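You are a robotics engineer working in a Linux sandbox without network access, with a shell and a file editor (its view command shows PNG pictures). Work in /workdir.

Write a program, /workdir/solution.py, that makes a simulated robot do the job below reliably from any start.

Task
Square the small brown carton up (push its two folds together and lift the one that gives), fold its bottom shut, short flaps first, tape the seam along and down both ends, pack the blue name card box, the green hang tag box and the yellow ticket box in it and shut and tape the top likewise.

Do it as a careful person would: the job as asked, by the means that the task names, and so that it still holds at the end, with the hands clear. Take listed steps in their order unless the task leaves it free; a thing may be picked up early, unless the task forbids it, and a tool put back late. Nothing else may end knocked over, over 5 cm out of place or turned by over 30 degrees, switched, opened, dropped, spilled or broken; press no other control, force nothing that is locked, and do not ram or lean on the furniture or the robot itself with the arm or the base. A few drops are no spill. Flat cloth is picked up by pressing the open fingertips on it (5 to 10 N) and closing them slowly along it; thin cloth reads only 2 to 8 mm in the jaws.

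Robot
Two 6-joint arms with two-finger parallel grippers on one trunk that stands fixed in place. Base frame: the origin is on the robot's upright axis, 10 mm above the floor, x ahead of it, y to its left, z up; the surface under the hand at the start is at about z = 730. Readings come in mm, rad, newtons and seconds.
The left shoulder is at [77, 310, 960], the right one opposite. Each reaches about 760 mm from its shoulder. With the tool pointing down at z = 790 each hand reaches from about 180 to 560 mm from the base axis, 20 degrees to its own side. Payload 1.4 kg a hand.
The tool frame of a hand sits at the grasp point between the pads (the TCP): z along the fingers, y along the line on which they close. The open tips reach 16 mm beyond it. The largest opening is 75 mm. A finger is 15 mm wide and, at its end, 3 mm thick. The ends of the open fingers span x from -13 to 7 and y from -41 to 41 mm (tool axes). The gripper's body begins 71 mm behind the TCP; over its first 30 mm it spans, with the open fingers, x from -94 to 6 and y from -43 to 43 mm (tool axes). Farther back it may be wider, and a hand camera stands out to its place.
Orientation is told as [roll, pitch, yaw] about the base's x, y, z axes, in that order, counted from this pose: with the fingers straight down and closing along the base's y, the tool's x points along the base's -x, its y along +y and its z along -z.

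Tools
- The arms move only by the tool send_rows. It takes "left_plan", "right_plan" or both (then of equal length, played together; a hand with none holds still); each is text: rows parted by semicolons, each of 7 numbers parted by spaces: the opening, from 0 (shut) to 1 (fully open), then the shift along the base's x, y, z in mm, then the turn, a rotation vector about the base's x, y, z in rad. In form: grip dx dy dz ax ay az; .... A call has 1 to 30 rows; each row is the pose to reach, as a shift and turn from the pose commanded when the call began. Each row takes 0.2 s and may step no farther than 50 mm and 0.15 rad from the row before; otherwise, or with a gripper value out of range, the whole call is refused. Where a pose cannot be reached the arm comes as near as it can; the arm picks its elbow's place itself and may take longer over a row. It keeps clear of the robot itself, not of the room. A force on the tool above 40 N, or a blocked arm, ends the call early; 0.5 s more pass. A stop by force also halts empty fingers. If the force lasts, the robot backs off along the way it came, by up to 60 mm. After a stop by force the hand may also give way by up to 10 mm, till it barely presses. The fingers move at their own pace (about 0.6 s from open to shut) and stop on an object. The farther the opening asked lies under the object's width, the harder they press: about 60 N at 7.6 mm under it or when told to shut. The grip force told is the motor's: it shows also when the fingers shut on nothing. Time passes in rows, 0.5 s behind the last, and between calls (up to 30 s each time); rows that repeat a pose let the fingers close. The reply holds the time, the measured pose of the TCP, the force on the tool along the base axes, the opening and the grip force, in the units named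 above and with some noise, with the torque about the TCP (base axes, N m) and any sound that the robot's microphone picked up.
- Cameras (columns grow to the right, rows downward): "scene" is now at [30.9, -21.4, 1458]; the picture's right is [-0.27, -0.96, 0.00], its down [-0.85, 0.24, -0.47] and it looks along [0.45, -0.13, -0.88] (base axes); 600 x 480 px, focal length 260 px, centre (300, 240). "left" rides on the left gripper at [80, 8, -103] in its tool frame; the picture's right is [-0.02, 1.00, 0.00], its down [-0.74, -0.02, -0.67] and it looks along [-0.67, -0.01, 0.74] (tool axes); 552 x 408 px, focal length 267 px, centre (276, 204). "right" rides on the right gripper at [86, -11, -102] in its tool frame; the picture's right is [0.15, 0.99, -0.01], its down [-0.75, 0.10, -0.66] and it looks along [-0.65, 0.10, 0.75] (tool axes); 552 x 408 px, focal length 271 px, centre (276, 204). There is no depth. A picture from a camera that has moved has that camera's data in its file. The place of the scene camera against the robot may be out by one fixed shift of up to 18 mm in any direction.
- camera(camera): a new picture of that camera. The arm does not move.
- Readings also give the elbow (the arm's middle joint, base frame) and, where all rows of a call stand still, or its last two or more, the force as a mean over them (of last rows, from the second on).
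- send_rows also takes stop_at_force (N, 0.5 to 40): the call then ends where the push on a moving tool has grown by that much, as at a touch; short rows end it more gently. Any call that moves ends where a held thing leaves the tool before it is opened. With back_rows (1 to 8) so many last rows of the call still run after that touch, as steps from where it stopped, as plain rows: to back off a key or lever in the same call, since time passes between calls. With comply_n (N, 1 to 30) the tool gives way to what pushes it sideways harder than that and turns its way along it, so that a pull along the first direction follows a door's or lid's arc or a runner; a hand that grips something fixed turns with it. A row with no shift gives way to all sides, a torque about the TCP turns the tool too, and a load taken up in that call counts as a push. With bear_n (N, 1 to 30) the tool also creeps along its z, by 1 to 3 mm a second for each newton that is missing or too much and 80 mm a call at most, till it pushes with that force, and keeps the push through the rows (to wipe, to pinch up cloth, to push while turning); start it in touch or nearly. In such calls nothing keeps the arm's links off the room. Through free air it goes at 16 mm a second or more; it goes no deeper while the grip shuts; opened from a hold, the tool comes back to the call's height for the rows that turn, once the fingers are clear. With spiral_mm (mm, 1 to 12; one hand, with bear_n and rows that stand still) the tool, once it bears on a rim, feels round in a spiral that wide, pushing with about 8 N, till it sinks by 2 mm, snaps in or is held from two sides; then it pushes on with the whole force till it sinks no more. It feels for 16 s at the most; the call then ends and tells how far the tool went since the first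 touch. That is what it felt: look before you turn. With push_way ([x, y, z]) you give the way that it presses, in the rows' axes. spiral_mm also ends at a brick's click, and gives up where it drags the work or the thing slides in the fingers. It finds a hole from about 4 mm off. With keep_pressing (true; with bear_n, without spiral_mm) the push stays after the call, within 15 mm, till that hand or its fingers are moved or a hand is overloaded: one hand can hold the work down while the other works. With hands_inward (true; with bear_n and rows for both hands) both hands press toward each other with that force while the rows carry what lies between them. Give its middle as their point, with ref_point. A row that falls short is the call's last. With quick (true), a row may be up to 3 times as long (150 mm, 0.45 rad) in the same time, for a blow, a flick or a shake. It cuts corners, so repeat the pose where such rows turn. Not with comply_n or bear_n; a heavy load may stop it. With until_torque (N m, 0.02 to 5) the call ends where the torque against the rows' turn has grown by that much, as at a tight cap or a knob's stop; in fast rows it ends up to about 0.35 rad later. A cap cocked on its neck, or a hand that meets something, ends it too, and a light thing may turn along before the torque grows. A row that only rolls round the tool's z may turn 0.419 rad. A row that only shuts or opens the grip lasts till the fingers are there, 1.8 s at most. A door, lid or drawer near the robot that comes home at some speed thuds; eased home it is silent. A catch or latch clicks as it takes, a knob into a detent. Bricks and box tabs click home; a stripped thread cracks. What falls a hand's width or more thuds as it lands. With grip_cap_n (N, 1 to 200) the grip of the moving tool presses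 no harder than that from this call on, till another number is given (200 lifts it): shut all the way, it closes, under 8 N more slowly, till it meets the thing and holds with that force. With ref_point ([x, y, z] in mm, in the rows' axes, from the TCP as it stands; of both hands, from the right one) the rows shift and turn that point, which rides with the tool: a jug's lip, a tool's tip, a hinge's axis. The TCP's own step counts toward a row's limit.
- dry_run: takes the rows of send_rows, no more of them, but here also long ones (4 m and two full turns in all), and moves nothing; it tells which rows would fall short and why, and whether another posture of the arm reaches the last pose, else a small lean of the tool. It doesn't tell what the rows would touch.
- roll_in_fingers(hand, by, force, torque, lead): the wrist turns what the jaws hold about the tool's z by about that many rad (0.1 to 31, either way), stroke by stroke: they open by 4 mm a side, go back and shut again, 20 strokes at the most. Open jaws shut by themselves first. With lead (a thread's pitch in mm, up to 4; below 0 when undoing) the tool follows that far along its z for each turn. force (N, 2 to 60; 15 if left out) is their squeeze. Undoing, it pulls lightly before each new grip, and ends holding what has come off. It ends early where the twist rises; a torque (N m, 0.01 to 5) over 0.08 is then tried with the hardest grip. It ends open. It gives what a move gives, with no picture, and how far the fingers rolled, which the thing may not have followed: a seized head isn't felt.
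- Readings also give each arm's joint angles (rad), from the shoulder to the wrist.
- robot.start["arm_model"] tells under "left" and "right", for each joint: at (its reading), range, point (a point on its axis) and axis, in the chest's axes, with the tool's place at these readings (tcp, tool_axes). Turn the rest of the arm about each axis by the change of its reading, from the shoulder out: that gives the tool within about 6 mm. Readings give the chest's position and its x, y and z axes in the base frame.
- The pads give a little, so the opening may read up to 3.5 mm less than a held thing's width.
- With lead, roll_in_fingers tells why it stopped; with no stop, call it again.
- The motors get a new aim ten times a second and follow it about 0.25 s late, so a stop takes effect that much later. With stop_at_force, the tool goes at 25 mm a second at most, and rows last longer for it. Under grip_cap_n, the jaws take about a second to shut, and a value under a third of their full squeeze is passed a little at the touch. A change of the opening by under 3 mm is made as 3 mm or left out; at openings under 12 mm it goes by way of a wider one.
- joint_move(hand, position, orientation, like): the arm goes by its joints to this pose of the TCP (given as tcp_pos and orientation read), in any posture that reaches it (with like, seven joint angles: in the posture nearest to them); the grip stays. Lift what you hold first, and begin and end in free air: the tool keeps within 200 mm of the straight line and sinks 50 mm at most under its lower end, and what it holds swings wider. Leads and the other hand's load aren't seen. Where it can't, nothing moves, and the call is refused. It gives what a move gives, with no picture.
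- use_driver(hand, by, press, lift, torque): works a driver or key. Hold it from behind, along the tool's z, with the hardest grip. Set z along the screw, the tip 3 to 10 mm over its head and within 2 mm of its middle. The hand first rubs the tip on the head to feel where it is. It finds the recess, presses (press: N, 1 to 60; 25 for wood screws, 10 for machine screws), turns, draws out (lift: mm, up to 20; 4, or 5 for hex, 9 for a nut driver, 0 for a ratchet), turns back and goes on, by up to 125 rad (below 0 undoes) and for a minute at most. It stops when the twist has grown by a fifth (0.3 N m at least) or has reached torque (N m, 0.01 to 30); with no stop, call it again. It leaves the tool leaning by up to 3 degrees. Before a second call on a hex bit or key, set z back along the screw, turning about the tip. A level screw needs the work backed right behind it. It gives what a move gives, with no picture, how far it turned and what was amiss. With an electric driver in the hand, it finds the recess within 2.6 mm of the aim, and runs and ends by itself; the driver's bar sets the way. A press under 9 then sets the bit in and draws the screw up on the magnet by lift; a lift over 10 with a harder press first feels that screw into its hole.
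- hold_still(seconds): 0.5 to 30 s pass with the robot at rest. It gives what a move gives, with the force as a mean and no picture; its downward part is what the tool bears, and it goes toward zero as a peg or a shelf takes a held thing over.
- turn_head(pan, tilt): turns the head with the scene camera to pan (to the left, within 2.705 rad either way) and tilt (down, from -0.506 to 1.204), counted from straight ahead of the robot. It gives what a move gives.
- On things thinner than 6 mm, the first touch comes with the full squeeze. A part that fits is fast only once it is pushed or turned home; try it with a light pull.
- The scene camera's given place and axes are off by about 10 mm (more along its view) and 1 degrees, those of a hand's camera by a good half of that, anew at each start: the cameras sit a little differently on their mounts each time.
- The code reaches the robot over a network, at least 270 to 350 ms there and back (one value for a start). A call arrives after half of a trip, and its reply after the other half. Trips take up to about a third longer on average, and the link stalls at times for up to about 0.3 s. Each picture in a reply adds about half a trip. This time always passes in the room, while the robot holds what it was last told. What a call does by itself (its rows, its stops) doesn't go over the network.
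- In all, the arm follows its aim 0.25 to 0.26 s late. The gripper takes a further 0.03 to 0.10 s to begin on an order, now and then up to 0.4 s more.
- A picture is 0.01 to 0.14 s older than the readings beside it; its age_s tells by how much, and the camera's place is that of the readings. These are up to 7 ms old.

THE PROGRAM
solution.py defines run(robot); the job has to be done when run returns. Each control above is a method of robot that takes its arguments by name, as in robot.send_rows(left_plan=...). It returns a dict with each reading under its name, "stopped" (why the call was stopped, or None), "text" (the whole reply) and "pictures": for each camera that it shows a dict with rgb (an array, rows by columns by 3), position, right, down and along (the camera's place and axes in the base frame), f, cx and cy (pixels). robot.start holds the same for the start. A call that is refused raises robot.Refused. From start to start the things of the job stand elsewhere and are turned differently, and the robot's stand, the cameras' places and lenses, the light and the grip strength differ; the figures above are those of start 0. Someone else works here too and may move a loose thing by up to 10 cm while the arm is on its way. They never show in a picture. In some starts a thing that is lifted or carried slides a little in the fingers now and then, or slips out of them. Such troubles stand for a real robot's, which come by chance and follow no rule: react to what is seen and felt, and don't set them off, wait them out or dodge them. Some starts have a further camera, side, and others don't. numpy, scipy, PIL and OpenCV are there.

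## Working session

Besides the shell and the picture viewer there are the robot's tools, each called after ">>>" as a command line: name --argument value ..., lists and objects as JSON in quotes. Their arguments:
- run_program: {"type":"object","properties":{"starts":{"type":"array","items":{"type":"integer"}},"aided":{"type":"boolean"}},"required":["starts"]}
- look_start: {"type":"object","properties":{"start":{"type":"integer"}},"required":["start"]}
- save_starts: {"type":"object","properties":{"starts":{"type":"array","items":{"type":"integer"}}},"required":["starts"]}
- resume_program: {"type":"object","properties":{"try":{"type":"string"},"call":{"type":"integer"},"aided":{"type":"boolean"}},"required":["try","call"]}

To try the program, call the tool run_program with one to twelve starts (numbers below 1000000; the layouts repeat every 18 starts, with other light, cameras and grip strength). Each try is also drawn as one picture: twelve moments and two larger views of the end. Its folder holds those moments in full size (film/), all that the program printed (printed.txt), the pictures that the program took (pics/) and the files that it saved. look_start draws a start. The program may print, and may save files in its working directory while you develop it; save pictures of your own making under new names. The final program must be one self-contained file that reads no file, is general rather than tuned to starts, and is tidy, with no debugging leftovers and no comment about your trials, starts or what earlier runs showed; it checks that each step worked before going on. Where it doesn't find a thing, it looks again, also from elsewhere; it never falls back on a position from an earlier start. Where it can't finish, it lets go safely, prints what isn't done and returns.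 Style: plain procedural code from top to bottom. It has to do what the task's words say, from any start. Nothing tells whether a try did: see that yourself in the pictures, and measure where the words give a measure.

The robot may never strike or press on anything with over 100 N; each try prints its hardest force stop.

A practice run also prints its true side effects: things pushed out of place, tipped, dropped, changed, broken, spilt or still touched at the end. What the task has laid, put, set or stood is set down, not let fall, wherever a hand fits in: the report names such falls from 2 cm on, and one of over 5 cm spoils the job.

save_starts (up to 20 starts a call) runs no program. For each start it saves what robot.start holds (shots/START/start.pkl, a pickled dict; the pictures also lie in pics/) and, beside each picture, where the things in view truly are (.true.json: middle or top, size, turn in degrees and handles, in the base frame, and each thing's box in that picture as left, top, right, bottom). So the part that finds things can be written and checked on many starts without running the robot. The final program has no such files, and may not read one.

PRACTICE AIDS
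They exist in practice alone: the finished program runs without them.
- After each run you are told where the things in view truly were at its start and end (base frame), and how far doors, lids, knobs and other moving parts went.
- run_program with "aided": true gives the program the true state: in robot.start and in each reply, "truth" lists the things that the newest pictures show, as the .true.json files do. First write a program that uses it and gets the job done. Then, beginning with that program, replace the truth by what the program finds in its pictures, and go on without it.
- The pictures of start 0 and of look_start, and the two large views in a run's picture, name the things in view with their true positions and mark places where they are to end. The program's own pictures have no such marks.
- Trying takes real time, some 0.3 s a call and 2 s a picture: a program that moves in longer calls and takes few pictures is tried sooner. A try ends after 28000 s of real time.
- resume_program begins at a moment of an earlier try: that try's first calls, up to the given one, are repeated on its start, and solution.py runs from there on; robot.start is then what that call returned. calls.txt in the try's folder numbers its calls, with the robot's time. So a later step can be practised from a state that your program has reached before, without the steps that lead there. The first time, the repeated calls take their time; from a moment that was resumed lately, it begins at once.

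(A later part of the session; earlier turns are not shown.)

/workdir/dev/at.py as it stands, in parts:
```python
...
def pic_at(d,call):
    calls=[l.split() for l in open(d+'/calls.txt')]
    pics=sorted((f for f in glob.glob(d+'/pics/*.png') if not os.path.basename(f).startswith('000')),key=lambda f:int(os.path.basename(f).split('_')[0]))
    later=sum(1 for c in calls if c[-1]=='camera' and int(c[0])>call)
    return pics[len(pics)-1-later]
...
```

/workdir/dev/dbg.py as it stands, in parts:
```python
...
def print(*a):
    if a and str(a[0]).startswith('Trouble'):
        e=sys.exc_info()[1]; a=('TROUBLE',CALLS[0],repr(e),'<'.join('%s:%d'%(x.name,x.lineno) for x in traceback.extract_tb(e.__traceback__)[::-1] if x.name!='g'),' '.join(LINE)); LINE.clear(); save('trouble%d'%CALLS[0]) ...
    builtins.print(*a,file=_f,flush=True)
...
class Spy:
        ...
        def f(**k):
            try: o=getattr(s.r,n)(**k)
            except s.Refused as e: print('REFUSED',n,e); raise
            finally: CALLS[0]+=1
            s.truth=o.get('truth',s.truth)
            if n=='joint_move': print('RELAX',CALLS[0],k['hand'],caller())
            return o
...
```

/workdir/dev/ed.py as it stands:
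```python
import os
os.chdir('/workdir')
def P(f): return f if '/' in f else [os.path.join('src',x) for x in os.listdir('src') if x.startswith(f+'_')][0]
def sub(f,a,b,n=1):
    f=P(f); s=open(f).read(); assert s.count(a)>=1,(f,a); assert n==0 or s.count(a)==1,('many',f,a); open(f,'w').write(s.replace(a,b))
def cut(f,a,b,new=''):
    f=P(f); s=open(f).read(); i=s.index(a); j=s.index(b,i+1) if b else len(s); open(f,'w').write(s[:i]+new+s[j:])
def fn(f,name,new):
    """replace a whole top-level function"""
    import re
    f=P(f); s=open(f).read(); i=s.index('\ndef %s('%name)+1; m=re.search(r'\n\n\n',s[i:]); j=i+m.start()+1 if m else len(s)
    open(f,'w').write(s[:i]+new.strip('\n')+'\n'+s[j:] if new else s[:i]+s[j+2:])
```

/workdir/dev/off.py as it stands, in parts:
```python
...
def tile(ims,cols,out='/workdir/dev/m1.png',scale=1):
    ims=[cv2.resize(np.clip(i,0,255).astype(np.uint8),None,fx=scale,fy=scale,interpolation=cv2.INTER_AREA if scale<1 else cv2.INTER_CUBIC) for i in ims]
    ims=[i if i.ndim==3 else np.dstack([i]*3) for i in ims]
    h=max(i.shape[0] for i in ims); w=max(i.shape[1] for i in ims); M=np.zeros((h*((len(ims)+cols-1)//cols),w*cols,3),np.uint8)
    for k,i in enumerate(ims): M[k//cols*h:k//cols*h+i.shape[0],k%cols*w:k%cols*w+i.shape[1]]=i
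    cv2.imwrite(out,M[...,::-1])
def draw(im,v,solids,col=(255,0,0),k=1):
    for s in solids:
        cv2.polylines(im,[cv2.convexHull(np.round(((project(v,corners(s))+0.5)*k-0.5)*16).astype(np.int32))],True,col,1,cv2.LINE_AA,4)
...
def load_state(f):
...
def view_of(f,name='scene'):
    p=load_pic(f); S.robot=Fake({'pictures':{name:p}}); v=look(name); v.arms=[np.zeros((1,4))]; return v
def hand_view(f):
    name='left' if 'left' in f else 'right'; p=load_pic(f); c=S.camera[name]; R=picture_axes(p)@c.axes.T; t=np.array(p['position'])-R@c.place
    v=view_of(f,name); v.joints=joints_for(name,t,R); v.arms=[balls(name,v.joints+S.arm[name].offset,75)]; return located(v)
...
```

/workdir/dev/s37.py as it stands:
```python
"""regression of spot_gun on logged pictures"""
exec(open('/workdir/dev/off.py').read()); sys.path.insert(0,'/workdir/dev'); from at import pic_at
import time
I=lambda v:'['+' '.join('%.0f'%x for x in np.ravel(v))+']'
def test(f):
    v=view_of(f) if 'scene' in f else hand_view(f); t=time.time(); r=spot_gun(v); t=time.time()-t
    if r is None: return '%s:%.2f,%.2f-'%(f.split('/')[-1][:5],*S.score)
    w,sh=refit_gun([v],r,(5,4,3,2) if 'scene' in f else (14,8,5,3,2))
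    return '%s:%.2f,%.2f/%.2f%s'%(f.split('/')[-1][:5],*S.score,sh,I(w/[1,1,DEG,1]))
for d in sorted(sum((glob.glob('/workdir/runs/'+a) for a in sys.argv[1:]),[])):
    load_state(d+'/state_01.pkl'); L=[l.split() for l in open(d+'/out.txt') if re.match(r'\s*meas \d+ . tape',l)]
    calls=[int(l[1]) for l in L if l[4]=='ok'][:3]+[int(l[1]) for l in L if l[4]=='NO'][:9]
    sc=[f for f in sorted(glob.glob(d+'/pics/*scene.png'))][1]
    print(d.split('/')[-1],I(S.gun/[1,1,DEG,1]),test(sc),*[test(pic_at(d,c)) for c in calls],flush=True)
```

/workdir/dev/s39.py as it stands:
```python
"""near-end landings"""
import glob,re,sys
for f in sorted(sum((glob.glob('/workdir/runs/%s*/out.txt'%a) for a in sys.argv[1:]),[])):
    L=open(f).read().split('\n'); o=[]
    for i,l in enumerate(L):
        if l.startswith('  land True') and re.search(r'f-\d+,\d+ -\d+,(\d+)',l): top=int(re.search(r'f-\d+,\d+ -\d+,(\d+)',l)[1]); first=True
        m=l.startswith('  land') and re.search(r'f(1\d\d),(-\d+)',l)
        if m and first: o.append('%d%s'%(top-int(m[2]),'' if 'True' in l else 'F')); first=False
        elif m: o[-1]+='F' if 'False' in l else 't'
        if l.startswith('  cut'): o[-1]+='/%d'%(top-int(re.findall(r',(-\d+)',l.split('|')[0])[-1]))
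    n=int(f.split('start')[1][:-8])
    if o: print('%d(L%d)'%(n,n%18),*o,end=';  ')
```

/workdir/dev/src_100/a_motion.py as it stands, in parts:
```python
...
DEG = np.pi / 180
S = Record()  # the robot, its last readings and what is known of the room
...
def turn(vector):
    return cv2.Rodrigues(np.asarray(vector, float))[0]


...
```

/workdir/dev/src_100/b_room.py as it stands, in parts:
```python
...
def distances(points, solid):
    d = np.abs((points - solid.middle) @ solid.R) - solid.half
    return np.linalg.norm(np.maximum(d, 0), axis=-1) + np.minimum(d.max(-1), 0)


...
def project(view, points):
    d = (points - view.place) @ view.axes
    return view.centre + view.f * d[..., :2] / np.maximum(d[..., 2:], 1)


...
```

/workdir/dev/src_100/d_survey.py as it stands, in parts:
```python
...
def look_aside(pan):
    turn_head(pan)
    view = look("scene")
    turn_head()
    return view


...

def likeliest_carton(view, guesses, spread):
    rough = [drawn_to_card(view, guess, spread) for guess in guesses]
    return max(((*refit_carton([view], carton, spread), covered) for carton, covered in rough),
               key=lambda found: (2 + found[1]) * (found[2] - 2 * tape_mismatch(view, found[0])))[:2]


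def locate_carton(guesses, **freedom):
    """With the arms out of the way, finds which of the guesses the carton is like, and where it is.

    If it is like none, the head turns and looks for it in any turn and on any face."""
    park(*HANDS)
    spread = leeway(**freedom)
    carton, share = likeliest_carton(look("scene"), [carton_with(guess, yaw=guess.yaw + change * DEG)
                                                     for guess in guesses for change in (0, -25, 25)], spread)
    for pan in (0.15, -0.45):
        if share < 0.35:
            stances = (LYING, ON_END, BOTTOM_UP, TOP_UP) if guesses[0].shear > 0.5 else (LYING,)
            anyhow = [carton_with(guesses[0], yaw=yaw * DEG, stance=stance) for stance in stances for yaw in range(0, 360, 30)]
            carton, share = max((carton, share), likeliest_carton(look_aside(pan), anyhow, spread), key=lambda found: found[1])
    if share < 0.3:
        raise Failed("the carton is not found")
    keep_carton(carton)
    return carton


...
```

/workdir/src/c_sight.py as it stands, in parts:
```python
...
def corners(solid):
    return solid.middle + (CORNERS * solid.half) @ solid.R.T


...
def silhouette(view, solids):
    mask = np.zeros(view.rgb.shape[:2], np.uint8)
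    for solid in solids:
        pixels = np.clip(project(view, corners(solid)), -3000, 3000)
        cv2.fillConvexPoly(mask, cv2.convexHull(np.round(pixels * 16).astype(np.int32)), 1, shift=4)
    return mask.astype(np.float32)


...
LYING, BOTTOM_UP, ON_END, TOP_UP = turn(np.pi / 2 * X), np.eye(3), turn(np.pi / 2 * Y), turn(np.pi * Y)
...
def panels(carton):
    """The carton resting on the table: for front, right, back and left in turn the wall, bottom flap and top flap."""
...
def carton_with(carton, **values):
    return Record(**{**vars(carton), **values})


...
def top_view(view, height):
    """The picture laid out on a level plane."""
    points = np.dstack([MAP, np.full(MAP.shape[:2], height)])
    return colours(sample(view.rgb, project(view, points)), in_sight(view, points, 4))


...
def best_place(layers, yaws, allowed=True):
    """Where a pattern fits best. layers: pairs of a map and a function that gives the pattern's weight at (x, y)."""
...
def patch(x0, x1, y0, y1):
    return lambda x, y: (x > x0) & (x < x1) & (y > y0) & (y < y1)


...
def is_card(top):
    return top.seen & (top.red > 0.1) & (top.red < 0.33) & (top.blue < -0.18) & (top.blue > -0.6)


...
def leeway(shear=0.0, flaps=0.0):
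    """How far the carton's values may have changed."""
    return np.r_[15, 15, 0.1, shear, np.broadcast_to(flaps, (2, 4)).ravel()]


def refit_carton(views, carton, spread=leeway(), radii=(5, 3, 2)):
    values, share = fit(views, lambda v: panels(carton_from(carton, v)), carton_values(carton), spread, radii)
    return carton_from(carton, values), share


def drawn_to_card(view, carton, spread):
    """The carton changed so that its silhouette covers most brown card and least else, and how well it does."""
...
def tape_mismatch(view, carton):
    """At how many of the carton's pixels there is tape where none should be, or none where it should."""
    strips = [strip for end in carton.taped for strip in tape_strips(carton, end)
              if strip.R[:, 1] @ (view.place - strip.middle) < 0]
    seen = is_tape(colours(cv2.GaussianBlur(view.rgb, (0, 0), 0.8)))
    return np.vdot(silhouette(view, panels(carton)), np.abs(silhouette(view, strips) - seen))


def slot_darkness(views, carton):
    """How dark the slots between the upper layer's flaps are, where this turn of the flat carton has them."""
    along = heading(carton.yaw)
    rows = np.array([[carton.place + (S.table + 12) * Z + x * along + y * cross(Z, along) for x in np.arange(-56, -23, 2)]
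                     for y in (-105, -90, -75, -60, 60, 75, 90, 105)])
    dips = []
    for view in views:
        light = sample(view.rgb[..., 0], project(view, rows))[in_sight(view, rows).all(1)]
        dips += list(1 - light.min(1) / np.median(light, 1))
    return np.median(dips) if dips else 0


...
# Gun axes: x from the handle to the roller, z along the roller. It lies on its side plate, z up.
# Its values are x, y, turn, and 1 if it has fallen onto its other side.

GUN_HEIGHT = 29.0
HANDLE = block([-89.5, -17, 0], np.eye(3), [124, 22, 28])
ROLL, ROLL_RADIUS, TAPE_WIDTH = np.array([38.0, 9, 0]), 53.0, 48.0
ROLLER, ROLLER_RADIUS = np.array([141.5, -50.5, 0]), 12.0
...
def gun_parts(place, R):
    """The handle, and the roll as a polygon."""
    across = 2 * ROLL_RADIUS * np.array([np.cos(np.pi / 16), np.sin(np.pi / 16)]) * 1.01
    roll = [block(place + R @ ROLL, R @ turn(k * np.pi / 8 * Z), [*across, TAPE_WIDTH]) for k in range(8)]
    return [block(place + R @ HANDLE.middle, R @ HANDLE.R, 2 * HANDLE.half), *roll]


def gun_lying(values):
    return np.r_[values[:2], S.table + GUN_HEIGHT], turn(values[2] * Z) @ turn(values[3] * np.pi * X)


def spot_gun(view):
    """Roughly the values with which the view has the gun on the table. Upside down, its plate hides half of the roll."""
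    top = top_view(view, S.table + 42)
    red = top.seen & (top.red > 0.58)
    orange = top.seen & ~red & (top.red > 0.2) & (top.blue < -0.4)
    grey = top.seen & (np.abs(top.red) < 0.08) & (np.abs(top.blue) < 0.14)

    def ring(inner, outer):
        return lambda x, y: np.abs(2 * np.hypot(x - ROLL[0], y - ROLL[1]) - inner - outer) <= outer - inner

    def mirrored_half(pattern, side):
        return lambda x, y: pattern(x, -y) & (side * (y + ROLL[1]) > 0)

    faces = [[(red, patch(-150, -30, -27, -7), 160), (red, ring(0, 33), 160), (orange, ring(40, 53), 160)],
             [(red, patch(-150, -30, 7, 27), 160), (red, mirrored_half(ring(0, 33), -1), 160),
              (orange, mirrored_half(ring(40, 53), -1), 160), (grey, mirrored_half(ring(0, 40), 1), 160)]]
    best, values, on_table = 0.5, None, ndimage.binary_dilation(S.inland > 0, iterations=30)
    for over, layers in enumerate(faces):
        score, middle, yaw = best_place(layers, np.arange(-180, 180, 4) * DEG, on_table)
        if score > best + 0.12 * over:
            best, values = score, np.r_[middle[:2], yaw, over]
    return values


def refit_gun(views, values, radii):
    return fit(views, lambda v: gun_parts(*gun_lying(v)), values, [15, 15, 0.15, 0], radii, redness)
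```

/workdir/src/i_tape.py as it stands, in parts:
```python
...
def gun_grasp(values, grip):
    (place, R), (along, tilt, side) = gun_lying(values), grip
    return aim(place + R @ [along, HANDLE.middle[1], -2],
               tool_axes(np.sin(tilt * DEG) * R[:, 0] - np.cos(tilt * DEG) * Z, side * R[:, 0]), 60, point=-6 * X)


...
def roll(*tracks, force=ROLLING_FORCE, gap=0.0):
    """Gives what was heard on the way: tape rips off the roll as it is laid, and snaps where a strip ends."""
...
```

```bash
cd /workdir && sed -i 's/f-\\d+,\\d+ -/f-\\d+,\\d+[RS]* -/g' dev/s39.py && python3 dev/s39.py 095 099 100 101
```

```text
54(L0) 34FFF 32/51;  55(L1) 35/49;  60(L6) 35/47 34/45;  65(L11) 34/50;  66(L12) 37/52 38/51;  68(L14) 35/52;  69(L15) 34/49;  70(L16) 35/54 36/52;  71(L17) 34/54 36/48;  73(L1) 35/54 35/49;  74(L2) 34/54 35/54;  75(L3) 38/52 36Ft/52;  76(L4) 33/49 37/45;  81(L9) 33/52;  82(L10) 34/52 36/53;  83(L11) 34/47;  85(L13) 34/52;  87(L15) 33/53;  88(L16) 35/48 36/46;  101(L11) 34/51 33/49;  102(L12) 36/53 37/49;  103(L13) 33/58;  104(L14) 36Ft/65;  105(L15) 33/49 36/49;  106(L16) 35/49 36/50;  90(L0) 34/51;  95(L5) 36/52;  96(L6) 34/49 36/55;  97(L7) 37/54;  99(L9) 35/52 34/53;  108(L0) 34/51 33/50;  109(L1) 25FFt/46;  110(L2) 34/48 35/49;  111(L3) 33/51 35/53;  112(L4) 37/51 38/49;  113(L5) 36/53 36/48;  114(L6) 34FFF 31/54 35/63;  118(L10) 37/54 34/50;  121(L13) 33/55;  122(L14) 35/49 35/49;  125(L17) 34/52 33/48;  
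```

```bash
cd /workdir && python3 - <<'E'
exec(open('/workdir/dev/ed.py').read())
sub('c','(top.red > 0.1) & (top.red < 0.33)','(top.red > 0.02) & (top.red < 0.33)')
sub('c','''def slot_darkness(''','''def shading_fit(view, carton):
    """Each panel is lit about evenly. Gives the share of the light and dark on the carton that its panels explain."""
    solids = panels(carton)
    rows, columns = np.nonzero(ndimage.binary_erosion(silhouette(view, solids)))
    rays = np.c_[(np.c_[columns, rows] - view.centre) / view.f, np.ones(len(rows))] @ view.axes.T
    depths = [(solid.middle - view.place) @ solid.R[:, 1] / (rays @ solid.R[:, 1]) for solid in solids]
    nearest = np.argmin([depth + 1000 * np.maximum(distances(view.place + depth[:, None] * rays, solid) - 2, 0)
                         for solid, depth in zip(solids, depths)], 0)
    light = np.log(view.rgb[rows, columns, 0] + 10)
    means = np.bincount(nearest, light) / np.maximum(np.bincount(nearest), 1)
    return 1 - np.sqrt(np.sum((light - means[nearest]) ** 2) / (len(light) * np.var(light) + 1e-6)) if len(light) else 0


def slot_darkness(''')
E
cat > dev/s40.py <<'E'
"""which stance is the carton in? all stances against logged pictures"""
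exec(open('/workdir/dev/off.py').read()); sys.path.insert(0,'/workdir/dev'); from at import pic_at
N={'L':LYING,'B':BOTTOM_UP,'E':ON_END,'T':TOP_UP}; out=[]
for d in sorted(sum((glob.glob('/workdir/runs/'+a) for a in sys.argv[2:]),[])):
    step=None; done=set()
    for l in open(d+'/out.txt'):
        if l.startswith('STEP'): step=int(l.split()[1]); name=l.split()[2]+l.split()[4]
        m=re.match(r'SEE (\d+) (\w+) \[(-?\d+) (-?\d+)\] yaw (-?\d+) sh (\d+)',l)
        if not m or name not in('standingbottom','turningcarton') or (name,m[2]) in done or 'start109' in d and len(done)>1: continue
        done.add((name,m[2])); load_state(d+'/state_%02d.pkl'%step); v=view_of(pic_at(d,int(m[1]))); R={}
        for k,st in N.items():
            gs=[carton_with(S.carton,stance=st,place=np.array([float(m[3]),float(m[4]),0]),yaw=(int(m[5])+a)*DEG) for a in ((0,90,180,270) if S.carton.taped and k in 'LE' else (0,90))]; sp=leeway(0.15 if name=='standingbottom' else 0.04)
            R[k]=[]
            for g in gs:
                c,cov=drawn_to_card(v,g,sp); c,sh=refit_carton([v],c,sp); R[k].append((sh,shading_fit(v,c),cov,tape_mismatch(v,c)))
        out.append((d.split('start')[1],m[1],'E' if 'start109' in d and name=='turningcarton' else {'O':'E'}.get(m[2][0],m[2][0]),R))
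pickle.dump(out,open(sys.argv[1],'wb'))
E
(python3 dev/s40.py /tmp/st1.pkl '101_*' '095_start6*' & python3 dev/s40.py /tmp/st2.pkl '100_*' '099_*'; wait) 2>&1 | tail -5
cat > dev/s41.py <<'E'
import pickle,numpy as np
D=pickle.load(open('/tmp/st1.pkl','rb'))+pickle.load(open('/tmp/st2.pkl','rb')); print(len(D))
for name,key in (('old',lambda s,f,c,m:(2+s)*(c-2*m)),('new',lambda s,f,c,m:(2+s+f)*(c-2*m)),('new2',lambda s,f,c,m:(2+s+2*f)*(c-2*m))):
    r=[]
    for n,call,t,R in D:
        b={k:max(key(*x) for x in R[k]) for k in R}; o=max((k for k in b if k!=t),key=b.get); r.append((b[t]/b[o],n,t+'>'+o))
    print(name,['%.2f %s %s'%x for x in sorted(r)[:9]],np.median([x[0] for x in r]))
for t in 'BET':
    T=np.array([max(R[t],key=lambda x:key(*x)) for n,c,k,R in D if k==t]); W=np.array([max(R[o],key=lambda x:key(*x)) for n,c,k,R in D if k==t for o in R if o!=t])
    print(t,len(T),'right share/shade/sum',*[np.percentile(x,[0,10,50]).round(2) for x in (T[:,0],T[:,1],T[:,0]+T[:,1])],'wrong',*[np.percentile(x,[50,90,100]).round(2) for x in (W[:,0],W[:,1],W[:,0]+W[:,1])])
E
python3 dev/s41.py
```

```text
114
old ['0.86 110 B>T', '0.86 68 B>E', '0.96 86 B>E', '0.97 82 B>T', '0.97 77 B>E', '0.98 102 B>E', '0.98 109 B>L', '0.98 101 B>T', '0.99 106 B>L'] 1.068886278098459
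new ['0.84 110 B>T', '0.90 68 B>T', '0.97 82 B>T', '0.98 101 B>T', '0.98 77 B>T', '0.99 105 B>T', '0.99 111 B>T', '1.00 102 B>T', '1.00 113 B>T'] 1.1339952835373515
new2 ['0.82 110 B>T', '0.91 68 B>T', '0.97 101 B>T', '0.97 82 B>T', '0.98 77 B>T', '0.99 111 B>T', '0.99 105 B>T', '1.00 66 B>T', '1.00 113 B>T'] 1.1981419526255164
B 41 right share/shade/sum [0.31 0.45 0.56] [0.16 0.19 0.24] [0.57 0.71 0.8 ] wrong [0.47 0.57 0.69] [0.15 0.27 0.45] [0.55 0.82 1.02]
E 37 right share/shade/sum [0.3  0.35 0.43] [0.57 0.62 0.68] [0.97 1.05 1.13] wrong [0.4  0.49 0.54] [0.25 0.45 0.52] [0.64 0.89 0.96]
T 36 right share/shade/sum [0.45 0.49 0.57] [0.23 0.26 0.31] [0.73 0.79 0.88] wrong [0.37 0.58 0.76] [0.1  0.19 0.28] [0.5  0.73 1.03]
```

```bash
cd /workdir && sed -i "s/for k in b if k!=t)/for k in b if k!=t and t+k!='BT')/; s/for o in R if o!=t\]/for o in R if o!=t and t+o!='BT']/" dev/s41.py && cat >> dev/s41.py <<'E'
for n,c,t,R in D:
    if n in('110','68','109','116'): print(n,c,t,{k:np.round(max(R[k],key=lambda x:key(*x)),2).tolist() for k in R})
E
python3 dev/s41.py; grep -A3 "STEP 4" runs/101_start110/out.txt runs/095_start68/out.txt | cut -c1-170; grep -B2 "STEP 4" runs/101_start110/out.txt runs/095_start68/out.txt | grep SEE| cut -c1-170
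```

```text
114
old ['0.86 68 B>E', '0.91 110 B>L', '0.96 86 B>E', '0.97 77 B>E', '0.98 102 B>E', '0.98 109 B>L', '0.99 106 B>L', '0.99 97 B>L', '1.00 88 T>L'] 1.0792812713744953
new ['0.93 68 B>E', '0.98 110 B>E', '1.02 77 B>E', '1.05 102 B>E', '1.06 97 B>E', '1.06 88 T>L', '1.07 86 B>E', '1.07 105 B>E', '1.07 99 B>E'] 1.165815875471581
new2 ['0.99 68 B>E', '1.05 110 B>E', '1.07 77 B>E', '1.10 97 B>E', '1.11 99 B>L', '1.12 88 T>L', '1.12 88 B>E', '1.12 125 B>L', '1.12 118 T>L'] 1.2381773427184148
B 41 right share/shade/sum [0.31 0.45 0.56] [0.16 0.19 0.24] [0.57 0.71 0.8 ] wrong [0.45 0.54 0.64] [0.06 0.22 0.38] [0.51 0.58 0.69]
E 37 right share/shade/sum [0.3  0.35 0.43] [0.57 0.62 0.68] [0.97 1.05 1.13] wrong [0.4  0.49 0.54] [0.25 0.45 0.52] [0.64 0.89 0.96]
T 36 right share/shade/sum [0.45 0.49 0.57] [0.23 0.26 0.31] [0.73 0.79 0.88] wrong [0.37 0.58 0.76] [0.1  0.19 0.28] [0.5  0.73 1.03]
68 132 B {'L': [0.45, 0.07, 9044.0, 0.0], 'B': [0.31, 0.26, 8384.0, 0.0], 'E': [0.51, 0.09, 8942.0, 0.0], 'T': [0.45, 0.26, 8791.0, 0.0]}
68 344 E {'L': [0.42, 0.22, 6411.0, 577.0], 'B': [0.28, 0.26, 6212.0, 1747.0], 'E': [0.35, 0.73, 6274.0, 237.0], 'T': [0.42, 0.5, 6201.0, 517.0]}
68 355 T {'L': [0.37, 0.16, 6670.0, 5.0], 'B': [0.36, 0.17, 6644.0, 1796.0], 'E': [0.29, 0.04, 5772.0, 440.0], 'T': [0.48, 0.35, 6617.0, 5.0]}
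109 182 B {'L': [0.29, 0.23, 9269.0, 0.0], 'B': [0.45, 0.31, 9550.0, 0.0], 'E': [0.48, 0.07, 9591.0, 0.0], 'T': [0.42, 0.26, 9535.0, 0.0]}
109 516 E {'L': [0.46, 0.23, 6645.0, 465.0], 'B': [0.39, 0.24, 6487.0, 1938.0], 'E': [0.42, 0.74, 6540.0, 275.0], 'T': [0.42, 0.52, 6479.0, 408.0]}
110 152 B {'L': [0.46, 0.02, 6291.0, 0.0], 'B': [0.38, 0.27, 5955.0, 0.0], 'E': [0.39, 0.08, 6474.0, 0.0], 'T': [0.54, 0.36, 6462.0, 0.0]}
110 378 E {'L': [0.48, 0.14, 4375.0, 470.0], 'B': [0.23, 0.28, 4280.0, 1233.0], 'E': [0.53, 0.68, 4393.0, 120.0], 'T': [0.49, 0.36, 4272.0, 406.0]}
110 389 T {'L': [0.31, 0.08, 4679.0, 0.0], 'B': [0.5, 0.1, 4637.0, 1245.0], 'E': [0.15, 0.04, 3483.0, 286.0], 'T': [0.59, 0.29, 4618.0, 0.0]}
runs/101_start110/out.txt:STEP 4 standing it bottom up call 137 t 363.1 cpu 38
runs/101_start110/out.txt-CARRY_CARTON 137
runs/101_start110/out.txt-LIMIT 139 travel<carry_carton right [76 62 -0 21 56 59]
runs/101_start110/out.txt-LIMIT 141 settle<carry_carton right [76 81 -0 31 56 59]
--
runs/095_start68/out.txt:STEP 4 standing it bottom up call 121 t 346.2 cpu 19
runs/095_start68/out.txt-CARRY_CARTON 121
runs/095_start68/out.txt-  check 124 bring_carton 0.52 0
runs/095_start68/out.txt-SEE 132 BOTTOM_UP [417 48] yaw -94 sh 89 0.39  | C[341 48 865] y-89 t90 sh=82
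runs/101_start110/out.txt-SEE 137 LYING [402 -105] yaw -101 sh 101 0.54  | C[409 -72 735] y-101 t0 sh=81
runs/095_start68/out.txt-SEE 121 LYING [421 -111] yaw -97 sh 104 0.59  | C[421 -80 750] y-97 t0
```

```bash
cd /workdir && for d in runs/101_* runs/100_*; do echo "${d##*t} $(sed -n '/STEP 3/,/STEP 6/p' $d/out.txt | grep ^SEE | sed -E 's/SEE [0-9]+ (.)[A-Z_]+ \[.*\] yaw (-?[0-9]+) sh ([0-9]+) (....).*\| C\[.*\] y(-?[0-9]+) t[0-9]+/\1 \2,\3,\4|\5/; s/ [a-z][bt]=-?[0-9]+//g; s/ sh=/,/' | head -4| tr '\n' ';' | cut -c1-150)"; done; sed -n '/^def square_up/,$p' src/f_square.py
```

```text
108 L -102,80,0.69|-102,82;B -88,85,0.63|-89,87;B -93,82,0.60|-89,82;B -91,87,0.66|-90,87;
109 SEE 142 LYING [423 -148] yaw -98 sh 2 0.71  |,2;SEE 143 LYING [423 -147] yaw -98 sh 2 0.70  |,2;L -98,83,0.58|-98,82;B -91,78,0.48|-93,78;
110 L -101,101,0.54|-101,81;B -88,78,0.50|-90,79;B -88,75,0.51|-89,75;B -90,85,0.60|-92,87;
111 L -95,81,0.73|-94;B -92,79,0.67|-90,81;B -94,86,0.77|-93,87;
112 L -99,3,0.82|-98,2;L -99,3,0.76|-98,2;L -99,3,0.73|-98,2;L -99,81,0.65|-98;
113 L -96,82,0.71|-95;B -91,79,0.71|-90,81;B -94,86,0.74|-94,87;
114 L -100,82,0.60|-100,82;B -89,79,0.57|-90,81;B -92,88,0.59|-92,87;
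116 L -99,82,0.61|-99,82;
118 SEE 152 LYING [432 -6] yaw 273 sh 81 0.49  | ;B 270,81,0.62|-90,84;B 268,85,0.61|-92,87;
121 SEE 125 LYING [412 -87] yaw -99 sh 82 0.61  |,82;B -91,80,0.58|-90,81;B -96,89,0.67|-94;
122 L -95,81,0.73|-96,82;B -92,84,0.65|-91,85;B -94,88,0.77|-94,87;
125 L -101,80,0.70|-101,81;B -89,77,0.60|-89,81;B -93,90,0.58|-90;
101 L -100,81,0.69|-99,82;B -89,80,0.69|-89,82;B -93,87,0.79|-92,87;
102 L -99,82,0.71|-100,81;B -89,83,0.63|-90,83;B -93,88,0.83|-93,87;
103 SEE 120 LYING [393 -155] yaw -98 sh 3 0.74  |,2;SEE 121 LYING [393 -155] yaw -98 sh 3 0.75  |,2;SEE 130 LYING [412 -137] yaw -100 sh 3 0.75  |,2;SEE 1
104 L -100,81,0.68|-101,82;B -86,88,0.55|-87,89;B -88,85,0.59|-89,87;
105 SEE 110 LYING [416 -146] yaw -96 sh 2 0.79  |,2;SEE 111 LYING [416 -146] yaw -96 sh 2 0.70  |,2;SEE 133 LYING [424 -97] yaw -97 sh 82 0.56  |,82;B -90
106 SEE 129 LYING [425 -130] yaw -98 sh 2 0.66  |,2;SEE 130 LYING [425 -130] yaw -98 sh 2 0.74  |,2;L -98,81,0.55|-97;B -89,81,0.47|-89,79;
107 L -100,81,0.59|-100,82;B -89,81,0.62|-88,82;
90 L -100,81,0.62|-99,82;B -91,79,0.56|-91,78;B -94,86,0.62|-94,87;
95 L -92,2,0.76|-92,2;L -92,2,0.74|-92,2;L -99,2,0.77|-98,2;L -98,81,0.75|-98;
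96 L -101,81,0.62|-100,81;B -90,78,0.54|-89,81;B -93,86,0.62|-93,87;
97 L -98,81,0.75|-98,82;B -87,76,0.43|-90,77;B -82,92,0.46|-82,83;B -89,93,0.59|-89,89;
99 L -102,81,0.52|-101,81;B -88,75,0.50|-89,76;B -94,91,0.52|-91,87;
def square_up():
    for height, most in ((6.5, 25), (8.5, 22), (5, 25), (7.5, 20), (10, 26), (6, 23)):
        carton = S.carton
        front = raise_fold(carton, height, most) * [1, 1, 0]
        guesses = [carton_with(carton, shear=shear, place=front + WIDTH / 2 * np.cos(shear) * heading(carton.yaw))
                   for shear in np.array([88, 2, 20, 40, 60, 110]) * DEG]
        keep_carton(guesses[0])
        shear = locate_carton(guesses, shear=0.2).shear / DEG
        if 74 < shear < 110:
            return
        if shear < 10:
            slide_flat_carton()
    raise Failed("the carton does not stay square")
```

```bash
cd /workdir && python3 - <<'E'
exec(open('/workdir/dev/ed.py').read())
fn('d','likeliest_carton','''
def likeliest_carton(view, guesses, spread):
    """The best fit from these guesses, and the share of its outline that is seen. The first one's stance is expected."""
    def merit(found):
        carton, share, covered = found
        expected = np.allclose(carton.stance, guesses[0].stance)
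        return (2 + share + 2 * shading_fit(view, carton) + 0.15 * expected) * (covered - 2 * tape_mismatch(view, carton))

    rough = [drawn_to_card(view, guess, spread) for guess in guesses]
    return max(((*refit_carton([view], carton, spread), covered) for carton, covered in rough), key=merit)[:2]


def on_any_face(carton, step):
    """The carton as it is, and on each face and turned in steps of so many degrees."""
    stances = (LYING, ON_END, BOTTOM_UP, TOP_UP) if carton.shear > 0.5 else (LYING,)
    return [carton] + [carton_with(carton, yaw=carton.yaw + change * DEG, stance=stance)
                       for stance in stances for change in range(0, 360, step)]
''')
sub('d','''            stances = (LYING, ON_END, BOTTOM_UP, TOP_UP) if guesses[0].shear > 0.5 else (LYING,)
            anyhow = [carton_with(guesses[0], yaw=yaw * DEG, stance=stance) for stance in stances for yaw in range(0, 360, 30)]
            carton, share = max((carton, share), likeliest_carton(look_aside(pan), anyhow, spread), key=lambda found: found[1])
''','''            carton, share = max((carton, share), likeliest_carton(look_aside(pan), on_any_face(guesses[0], 30), spread),
                                key=lambda found: found[1])
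''')
sub('c','''# Its values are x, y, turn, and 1 if it has fallen onto its other side.

GUN_HEIGHT = 29.0
''','''# Its values are x, y, turn, and how far it has rolled over in a fall.

GUN_HEIGHT = 29.0
ON_RIM, UPSIDE_DOWN = np.pi / 2, np.pi
''')
fn('c','gun_lying','''
def gun_lying(values):
    raised = np.sin(values[3])
    return (np.r_[values[:2], S.table + GUN_HEIGHT + 17 * raised],
            turn(values[2] * Z) @ turn(-7 * DEG * raised * Y) @ turn(values[3] * X))
''')
fn('c','spot_gun','''
def spot_gun(view):
    """Roughly the values with which the view has the gun on the table. Upside down, its plate hides half of the roll."""
    def masks(height):
        top = top_view(view, S.table + height)
        return (top.seen & (top.red > 0.58), top.seen & (np.abs(top.red - 0.39) < 0.19) & (top.blue < -0.4),
                top.seen & (np.abs(top.red) < 0.08) & (np.abs(top.blue) < 0.14))

    def ring(inner, outer):
        return lambda x, y: np.abs(2 * np.hypot(x - ROLL[0], y - ROLL[1]) - inner - outer) <= outer - inner

    def mirrored_half(pattern, side):
        return lambda x, y: pattern(x, -y) & (side * (y + ROLL[1]) > 0)

    red, orange, grey = masks(42)
    looks = {0: [(red, patch(-150, -30, -27, -7)), (red, ring(0, 33)), (orange, ring(40, 53))],
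             UPSIDE_DOWN: [(red, patch(-150, -30, 7, 27)), (red, mirrored_half(ring(0, 33), -1)),
                           (orange, mirrored_half(ring(40, 53), -1)), (grey, mirrored_half(ring(0, 40), 1))],
             ON_RIM: [(masks(26)[0], patch(-150, -50, -12, 12)), (masks(102)[1], patch(10, 66, -22, 0)),
                      (masks(102)[1], patch(10, 66, 0, 22))]}
    best, values, on_table = 0.5, None, ndimage.binary_dilation(S.inland > 0, iterations=30)
    S.score = []
    for over, layers in looks.items():
        score, middle, yaw = best_place([(*layer, 160) for layer in layers], np.arange(-180, 180, 4) * DEG, on_table)
        S.score.append((score, np.r_[middle[:2], yaw, over]))
        if score > best + 0.12 * bool(over):
            best, values = score, np.r_[middle[:2], yaw, over]
    return values
''')
cut('dev/s37.py','def test','for d in','''def test(f):
    v=view_of(f) if 'scene' in f else hand_view(f); r=spot_gun(v)
    o=['%.2f/%.2f'%(s,refit_gun([v],w,(5,4,3,2) if 'scene' in f else (14,8,5,3,2))[1]) if s>.45 else '-' for s,w in S.score]
    return '%s:%s'%(f.split('/')[-1][:5],','.join(o).replace('0.','.'))
''')
E
python3 dev/s37.py '100_start10[14]' '099_start83' '101_start121' > /tmp/a.txt & python3 dev/s37.py '100_start9[56]' '099_start8[27]' > /tmp/b.txt; wait; cat /tmp/a.txt /tmp/b.txt; grep "meas.*tape" runs/101_start121/out.txt | sed -n 8,18p
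```

```text
099_start83 [453 -529 -6 0] 005_s:.99/.57,.71/.47,.87/.01 053_r:.63/.50,.64/.23,.56/.16 297_r:.60/.41,.60/.16,.56/.14 299_r:.85/.49,.62/.26,.63/.09
100_start101 [453 -534 -6 0] 005_s:.99/.71,.72/.49,.88/.04 053_r:.56/.48,.55/.21,.51/.13 258_r:.52/.53,.48/.29,.51/.14 260_r:.86/.48,.62/.18,.60/.10
100_start104 [615 -616 -39 0] 005_s:.98/.75,.64/.45,.87/.04 043_r:.77/.55,.62/.36,.71/.08 230_r:.76/.52,.62/.34,.71/.29 232_r:.84/.08,.60/.14,- 650_s:.57/.27,.82/.42,.80/.09 651_s:.57/.24,.83/.48,.79/.07 653_s:-,-,.45/.09 664_s:.57/.30,.82/.45,.80/.07 673_s:.56/.29,.83/.45,.80/.10 675_s:-,-,-
101_start121 [378 -641 31 0] 005_s:.98/.63,.74/.44,.89/.02 052_r:.99/.53,.70/.31,.75/.08 239_r:.98/.53,.70/.31,.75/.01 242_r:-,-,- 634_s:.55/.17,-,.90/.23 635_s:.55/.12,-,.90/.27 637_s:.60/.11,.46/.09,.92/.28 640_s:.51/.11,-,.87/.28 643_r:-,-,.46/.22 645_r:-,-,.71/.26 647_r:-,-,.72/.02 649_r:-,-,- 652_l:-,-,.45/.11
099_start82 [448 -446 -61 0] 005_s:.99/.58,.62/.43,.78/.24 054_r:.78/.59,.50/.30,.70/.10 238_r:.79/.55,.50/.33,.69/.05 240_r:.88/.43,.63/.31,.61/.04 251_r:-,-,- 570_r:-,-,.50/.23 672_r:-,-,.50/.19
099_start87 [441 -609 -27 0] 005_s:1.00/.67,.70/.46,.91/.04 052_r:.83/.46,.64/.15,.63/.11 233_r:.80/.45,.64/.21,.63/.10 235_r:.87/.45,.63/.13,.62/.11
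100_start95 [467 -507 -39 0] 005_s:.99/.69,.64/.48,.86/.02 052_r:.96/.51,.63/.32,.71/.04 275_r:.96/.48,.63/.27,.71/.05 277_r:.92/.44,.62/.17,.67/.12 288_r:-,-,.65/.06 613_r:.56/.22,.86/.38,.81/.09 615_r:-,-,- 617_r:-,-,- 619_s:-,.83/.52,.72/.12 621_s:-,.84/.56,.72/.10 624_s:-,.85/.58,.75/.14 627_r:-,-,.46/.55 629_r:-,-,.61/.05
100_start96 [343 -608 72 0] 005_s:.96/.51,.71/.47,.87/.06 053_r:.87/.61,.73/.36,.52/.10 237_r:.86/.68,.73/.30,.52/.13 240_r:.55/.48,-,- 580_r:.50/.45,-,.61/.03 694_r:.48/.63,-,.59/.01
  meas 600 s tape NO 0.11 [368 -351] 160 off [3 6] -8 t90
  meas 603 s tape NO 0.11 [365 -348] 156 off [0 9] -12 t90
  meas 605 r tape NO 0.11 [0 0] 0 off [-365 357] 12 t90
  meas 607 r tape NO 0.11 [0 0] 0 off [-365 357] 12 t90
  meas 609 r tape NO 0.11 [0 0] 0 off [-365 357] 12 t90
  meas 611 r tape NO 0.11 [0 0] 0 off [-365 357] 12 t90
  meas 614 l tape NO 0.11 [0 0] 0 off [-365 357] 12 t90
  meas 617 r tape NO 0.11 [0 0] 0 off [-365 357] 12 t90
  meas 624 s tape NO 0.16 [368 -351] 160 off [3 6] -8 t90
  meas 625 s tape NO 0.16 [368 -351] 160 off [3 6] -8 t90
  meas 628 s tape NO 0.09 [362 -348] 160 off [-3 9] -8 t90
```

```bash
cd /workdir && python3 - <<'E'
exec(open('/workdir/dev/off.py').read())
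d='/workdir/runs/101_start121'; load_state(d+'/state_trouble617.pkl'); ims=[]
for n in ('634_scene','640_scene','643_right','645_right','647_right','652_left'):
    f=d+'/pics/%s.png'%n; v=view_of(f) if 'scene' in f else hand_view(f); spot_gun(v); r=S.score[2][1]
    w,sh=refit_gun([v],r,(5,4,3,2) if 'scene' in f else (14,8,5,3,2)); print(r/[1,1,DEG,1],w/[1,1,DEG,1],sh)
    k=4 if 'scene' in f else 1; im=cv2.resize(np.clip(v.rgb*1.3,0,255).astype(np.uint8),None,fx=k,fy=k,interpolation=cv2.INTER_CUBIC)
    P=gun_parts(*gun_lying(w)); draw(im,v,P[:1],(0,255,255),k); cv2.polylines(im,[cv2.convexHull(np.round((project(v,np.vstack([corners(s) for s in P[1:]]))+.5)*k).astype(np.int32))],True,(0,255,255))
    if k>1: x,y=(project(v,gun_lying(w)[0])*k).astype(int); im=im[y-200:y+200,x-250:x+250]
    ims.append(im)
tile(ims,3)
E
```

```text
[ 293.   -327.    164.      1.57] [ 282.85 -322.96  161.32    1.57] 0.23417721518987342
[ 320.   -342.    168.      1.57] [ 311.62 -339.18  163.76    1.57] 0.28484848484848485
[ 404.    129.   -136.      1.57] [ 406.47  127.01 -133.41    1.57] 0.2222222222222222
[ 317.   -354.    164.      1.57] [ 319.43 -347.98  165.99    1.57] 0.26126126126126126
[ 542.   -441.    -36.      1.57] [ 541.1  -443.73  -37.51    1.57] 0.016194331983805668
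[533.   -24.   160.     1.57] [541.22 -12.62 158.48   1.57] 0.11
```

View /workdir/dev/m1.png

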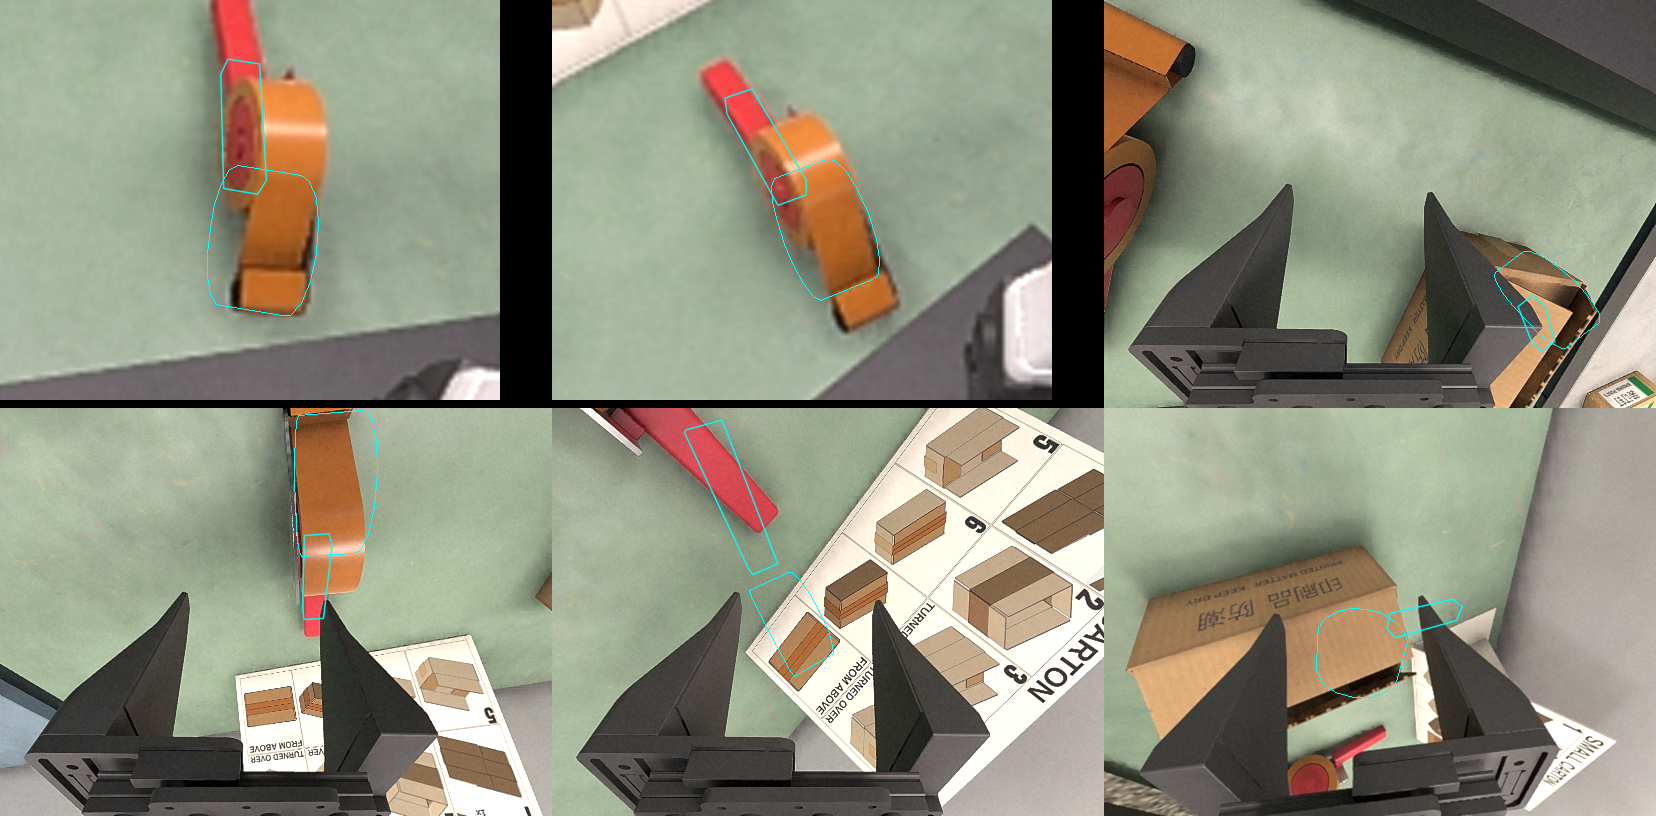

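```bash
cd /workdir && python3 - <<'E'
exec(open('/workdir/dev/ed.py').read())
sub('c','''[(masks(26)[0], patch(-150, -50, -12, 12)), (masks(102)[1], patch(10, 66, -22, 0)),
                      (masks(102)[1], patch(10, 66, 0, 22))]}''','''[(masks(24)[0], patch(-150, -90, -13, 13)), (masks(100)[1], patch(5, 70, -22, 22)),
                      (masks(24)[1], patch(120, 152, -22, 22))]}''')
sub('dev/s37.py',"','.join(o).replace('0.','.'))","','.join(o).replace('0.','.')+(I(S.score[2][1]/[1,1,DEG,1]) if '121' in f else ''))")
E
python3 dev/s37.py '100_start10[14]' '101_start121' > /tmp/a.txt & python3 dev/s37.py '100_start9[56]' '099_start8[2]' > /tmp/b.txt; wait; cat /tmp/a.txt /tmp/b.txt
```

```text
100_start101 [453 -534 -6 0] 005_s:.99/.71,.72/.49,.65/.09 053_r:.56/.48,.55/.21,.68/.19 258_r:.52/.53,.48/.29,.66/.19 260_r:.86/.48,.62/.18,.64/.11
100_start104 [615 -616 -39 0] 005_s:.98/.75,.64/.45,.78/.18 043_r:.77/.55,.62/.36,.76/.21 230_r:.76/.52,.62/.34,.76/.23 232_r:.84/.08,.60/.14,.64/.29 650_s:.57/.27,.82/.42,.67/.09 651_s:.57/.24,.83/.48,.67/.00 653_s:-,-,.47/.10 664_s:.57/.30,.82/.45,.67/.10 673_s:.56/.29,.83/.45,.67/.07 675_s:-,-,.47/.05
101_start121 [378 -641 31 0] 005_s:.98/.63,.74/.44,.68/.05[338 -555 96 2] 052_r:.99/.53,.70/.31,.64/.31[389 -663 28 2] 239_r:.98/.53,.70/.31,.63/.32[389 -663 28 2] 242_r:-,-,-[404 -654 28 2] 634_s:.55/.17,-,.94/.39[350 -351 168 2] 635_s:.55/.12,-,.95/.46[350 -351 168 2] 637_s:.60/.11,.46/.09,.95/.45[350 -351 168 2] 640_s:.51/.11,-,.93/.44[350 -351 168 2] 643_r:-,-,-[506 396 -108 2] 645_r:-,-,.65/.12[539 -456 -36 2] 647_r:-,-,.83/.06[545 -444 -36 2] 649_r:-,-,-[545 69 68 2] 652_l:-,-,.56/.05[452 -243 56 2]
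099_start82 [448 -446 -61 0] 005_s:.99/.58,.62/.43,.78/.13 054_r:.78/.59,.50/.30,.52/.09 238_r:.79/.55,.50/.33,.51/.10 240_r:.88/.43,.63/.31,.65/.16 251_r:-,-,- 570_r:-,-,.46/.04 672_r:-,-,.51/.20
100_start95 [467 -507 -39 0] 005_s:.99/.69,.64/.48,.73/.23 052_r:.96/.51,.63/.32,.73/.20 275_r:.96/.48,.63/.27,.72/.14 277_r:.92/.44,.62/.17,.66/.20 288_r:-,-,- 613_r:.56/.22,.86/.38,.61/.08 615_r:-,-,- 617_r:-,-,- 619_s:-,.83/.52,.58/.09 621_s:-,.84/.56,.59/.06 624_s:-,.85/.58,.59/.12 627_r:-,-,- 629_r:-,-,-
100_start96 [343 -608 72 0] 005_s:.96/.51,.71/.47,.60/.19 053_r:.87/.61,.73/.36,- 237_r:.86/.68,.73/.30,- 240_r:.55/.48,-,- 580_r:.50/.45,-,.48/.03 694_r:.48/.63,-,.48/.03
```

```bash
cd /workdir && python3 - <<'E'
exec(open('/workdir/dev/ed.py').read())
sub('c','''ON_RIM, UPSIDE_DOWN = np.pi / 2, np.pi
''','''ON_RIM, UPSIDE_DOWN = (np.pi / 2, -np.pi / 2), np.pi
''')
fn('c','gun_lying','''
def gun_lying(values):
    raised, pitch = {ON_RIM[0]: (17, 7), ON_RIM[1]: (18, 21)}.get(values[3], (0, 0))
    return np.r_[values[:2], S.table + GUN_HEIGHT + raised], turn(values[2] * Z) @ turn(-pitch * DEG * Y) @ turn(values[3] * X)
''')
fn('c','spot_gun','''
def spot_gun(view):
    """Roughly the values with which the view has the gun on the table. Upside down, its plate hides half of the roll."""
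    def masks(height):
        top = top_view(view, height)
        return (top.seen & (top.red > 0.58), top.seen & (np.abs(top.red - 0.39) < 0.19) & (top.blue < -0.4),
                top.seen & (np.abs(top.red) < 0.08) & (np.abs(top.blue) < 0.14))

    def ring(inner, outer):
        return lambda x, y: np.abs(2 * np.hypot(x - ROLL[0], y - ROLL[1]) - inner - outer) <= outer - inner

    def mirrored_half(pattern, side):
        return lambda x, y: pattern(x, -y) & (side * (y + ROLL[1]) > 0)

    def upright(over):
        """The tops of the red handle's end, the orange roll and the roller."""
        place, R = gun_lying([0, 0, 0, over])
        parts = ((0, HANDLE.middle - 30 * X, 11, 30, 13), (1, ROLL, 42, 32, 22), (1, ROLLER - 10 * X, 12, 16, 22))
        return [(masks(z + up)[colour], patch(x - long, x + long, -wide, wide))
                for colour, part, up, long, wide in parts for x, _, z in [place + R @ part]]

    red, orange, grey = masks(S.table + 42)
    looks = [(0, 0.5, [(red, patch(-150, -30, -27, -7)), (red, ring(0, 33)), (orange, ring(40, 53))]),
             (UPSIDE_DOWN, 0.7, [(red, patch(-150, -30, 7, 27)), (red, mirrored_half(ring(0, 33), -1)),
                                 (orange, mirrored_half(ring(40, 53), -1)), (grey, mirrored_half(ring(0, 40), 1))]),
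             *((over, 0.8, upright(over)) for over in ON_RIM)]
    best, values, on_table = 0, None, ndimage.binary_dilation(S.inland > 0, iterations=30)
    S.score = []
    for over, least, layers in looks:
        score, middle, yaw = best_place([(*layer, 160) for layer in layers], np.arange(-180, 180, 4) * DEG, on_table)
        S.score.append((score, np.r_[middle[:2], yaw, over]))
        if score > max(best, least):
            best, values = score, np.r_[middle[:2], yaw, over]
    return values
''')
sub('dev/s37.py',"if s>.45 else '-' for s,w in S.score","if s>.72 else '%.2f'%s for s,w in S.score")
E
python3 dev/s37.py '100_start10[14]' '101_start121' > /tmp/a.txt & python3 dev/s37.py '100_start9[56]' '099_start8[2]' > /tmp/b.txt; wait; cat /tmp/a.txt /tmp/b.txt
```

```text
100_start101 [453 -534 -6 0] 005_s:.99/.71,.72/.49,.65,.79/.07 053_r:.56,.55,.69,.50 258_r:.52,.48,.67,.48 260_r:.86/.48,.62,.63,.51
100_start104 [615 -616 -39 0] 005_s:.98/.75,.64,.80/.21,.99/.01 043_r:.77/.55,.62,.77/.24,.69 230_r:.76/.52,.62,.77/.25,.69 232_r:.84/.08,.60,.64,.39 650_s:.57,.82/.42,.67,.87/.19 651_s:.57,.83/.48,.67,.86/.03 653_s:.11,.40,.47,.43 664_s:.57,.82/.45,.67,.86/.08 673_s:.56,.83/.45,.67,.88/.09 675_s:.11,.39,.47,.43
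101_start121 [378 -641 31 0] 005_s:.98/.63,.74/.44,.69,.90/.07[356 -543 128 2] 052_r:.99/.53,.70,.64,.67[386 -663 28 2] 239_r:.98/.53,.70,.64,.65[386 -663 28 2] 242_r:.43,.42,.31,.31[371 -666 32 2] 634_s:.55,.44,.94/.39,.86/.16[350 -351 168 2] 635_s:.55,.45,.95/.42,.86/.24[350 -348 168 2] 637_s:.60,.46,.95/.45,.85/.23[350 -351 168 2] 640_s:.51,.44,.94/.44,.88/.23[350 -351 168 2] 643_r:.20,.41,.33,.23[539 387 -120 2] 645_r:.27,.39,.62,.54[536 -456 -36 2] 647_r:.30,.43,.84/.04,.52[542 -444 -36 2] 649_r:.07,.26,.28,.16[545 66 68 2] 652_l:.43,.44,.57,.46[452 -243 56 2]
099_start82 [448 -446 -61 0] 005_s:.99/.58,.62,.78/.13,.62 054_r:.78/.59,.50,.52,.59 238_r:.79/.55,.50,.52,.58 240_r:.88/.43,.63,.65,.55 251_r:.40,.35,.41,.38 570_r:.41,.36,.46,.40 672_r:.40,.36,.50,.42
100_start95 [467 -507 -39 0] 005_s:.99/.69,.64,.73/.27,.78/.02 052_r:.96/.51,.63,.73/.19,.72/.04 275_r:.96/.48,.63,.72/.13,.73/.05 277_r:.92/.44,.62,.65,.59 288_r:.37,.41,.36,.33 613_r:.56,.86/.38,.61,.66 615_r:.15,.31,.36,.24 617_r:.00,.25,.00,.00 619_s:.43,.83/.52,.57,.72 621_s:.43,.84/.56,.58,.74/.09 624_s:.45,.85/.58,.60,.76/.16 627_r:.14,.25,.37,.24 629_r:.29,.40,.46,.32
100_start96 [343 -608 72 0] 005_s:.96/.51,.71,.60,.82/.10 053_r:.87/.61,.73/.36,.43,.44 237_r:.86/.68,.73/.30,.43,.43 240_r:.55,.39,.32,.32 580_r:.50,.34,.47,.37 694_r:.48,.34,.48,.37
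```

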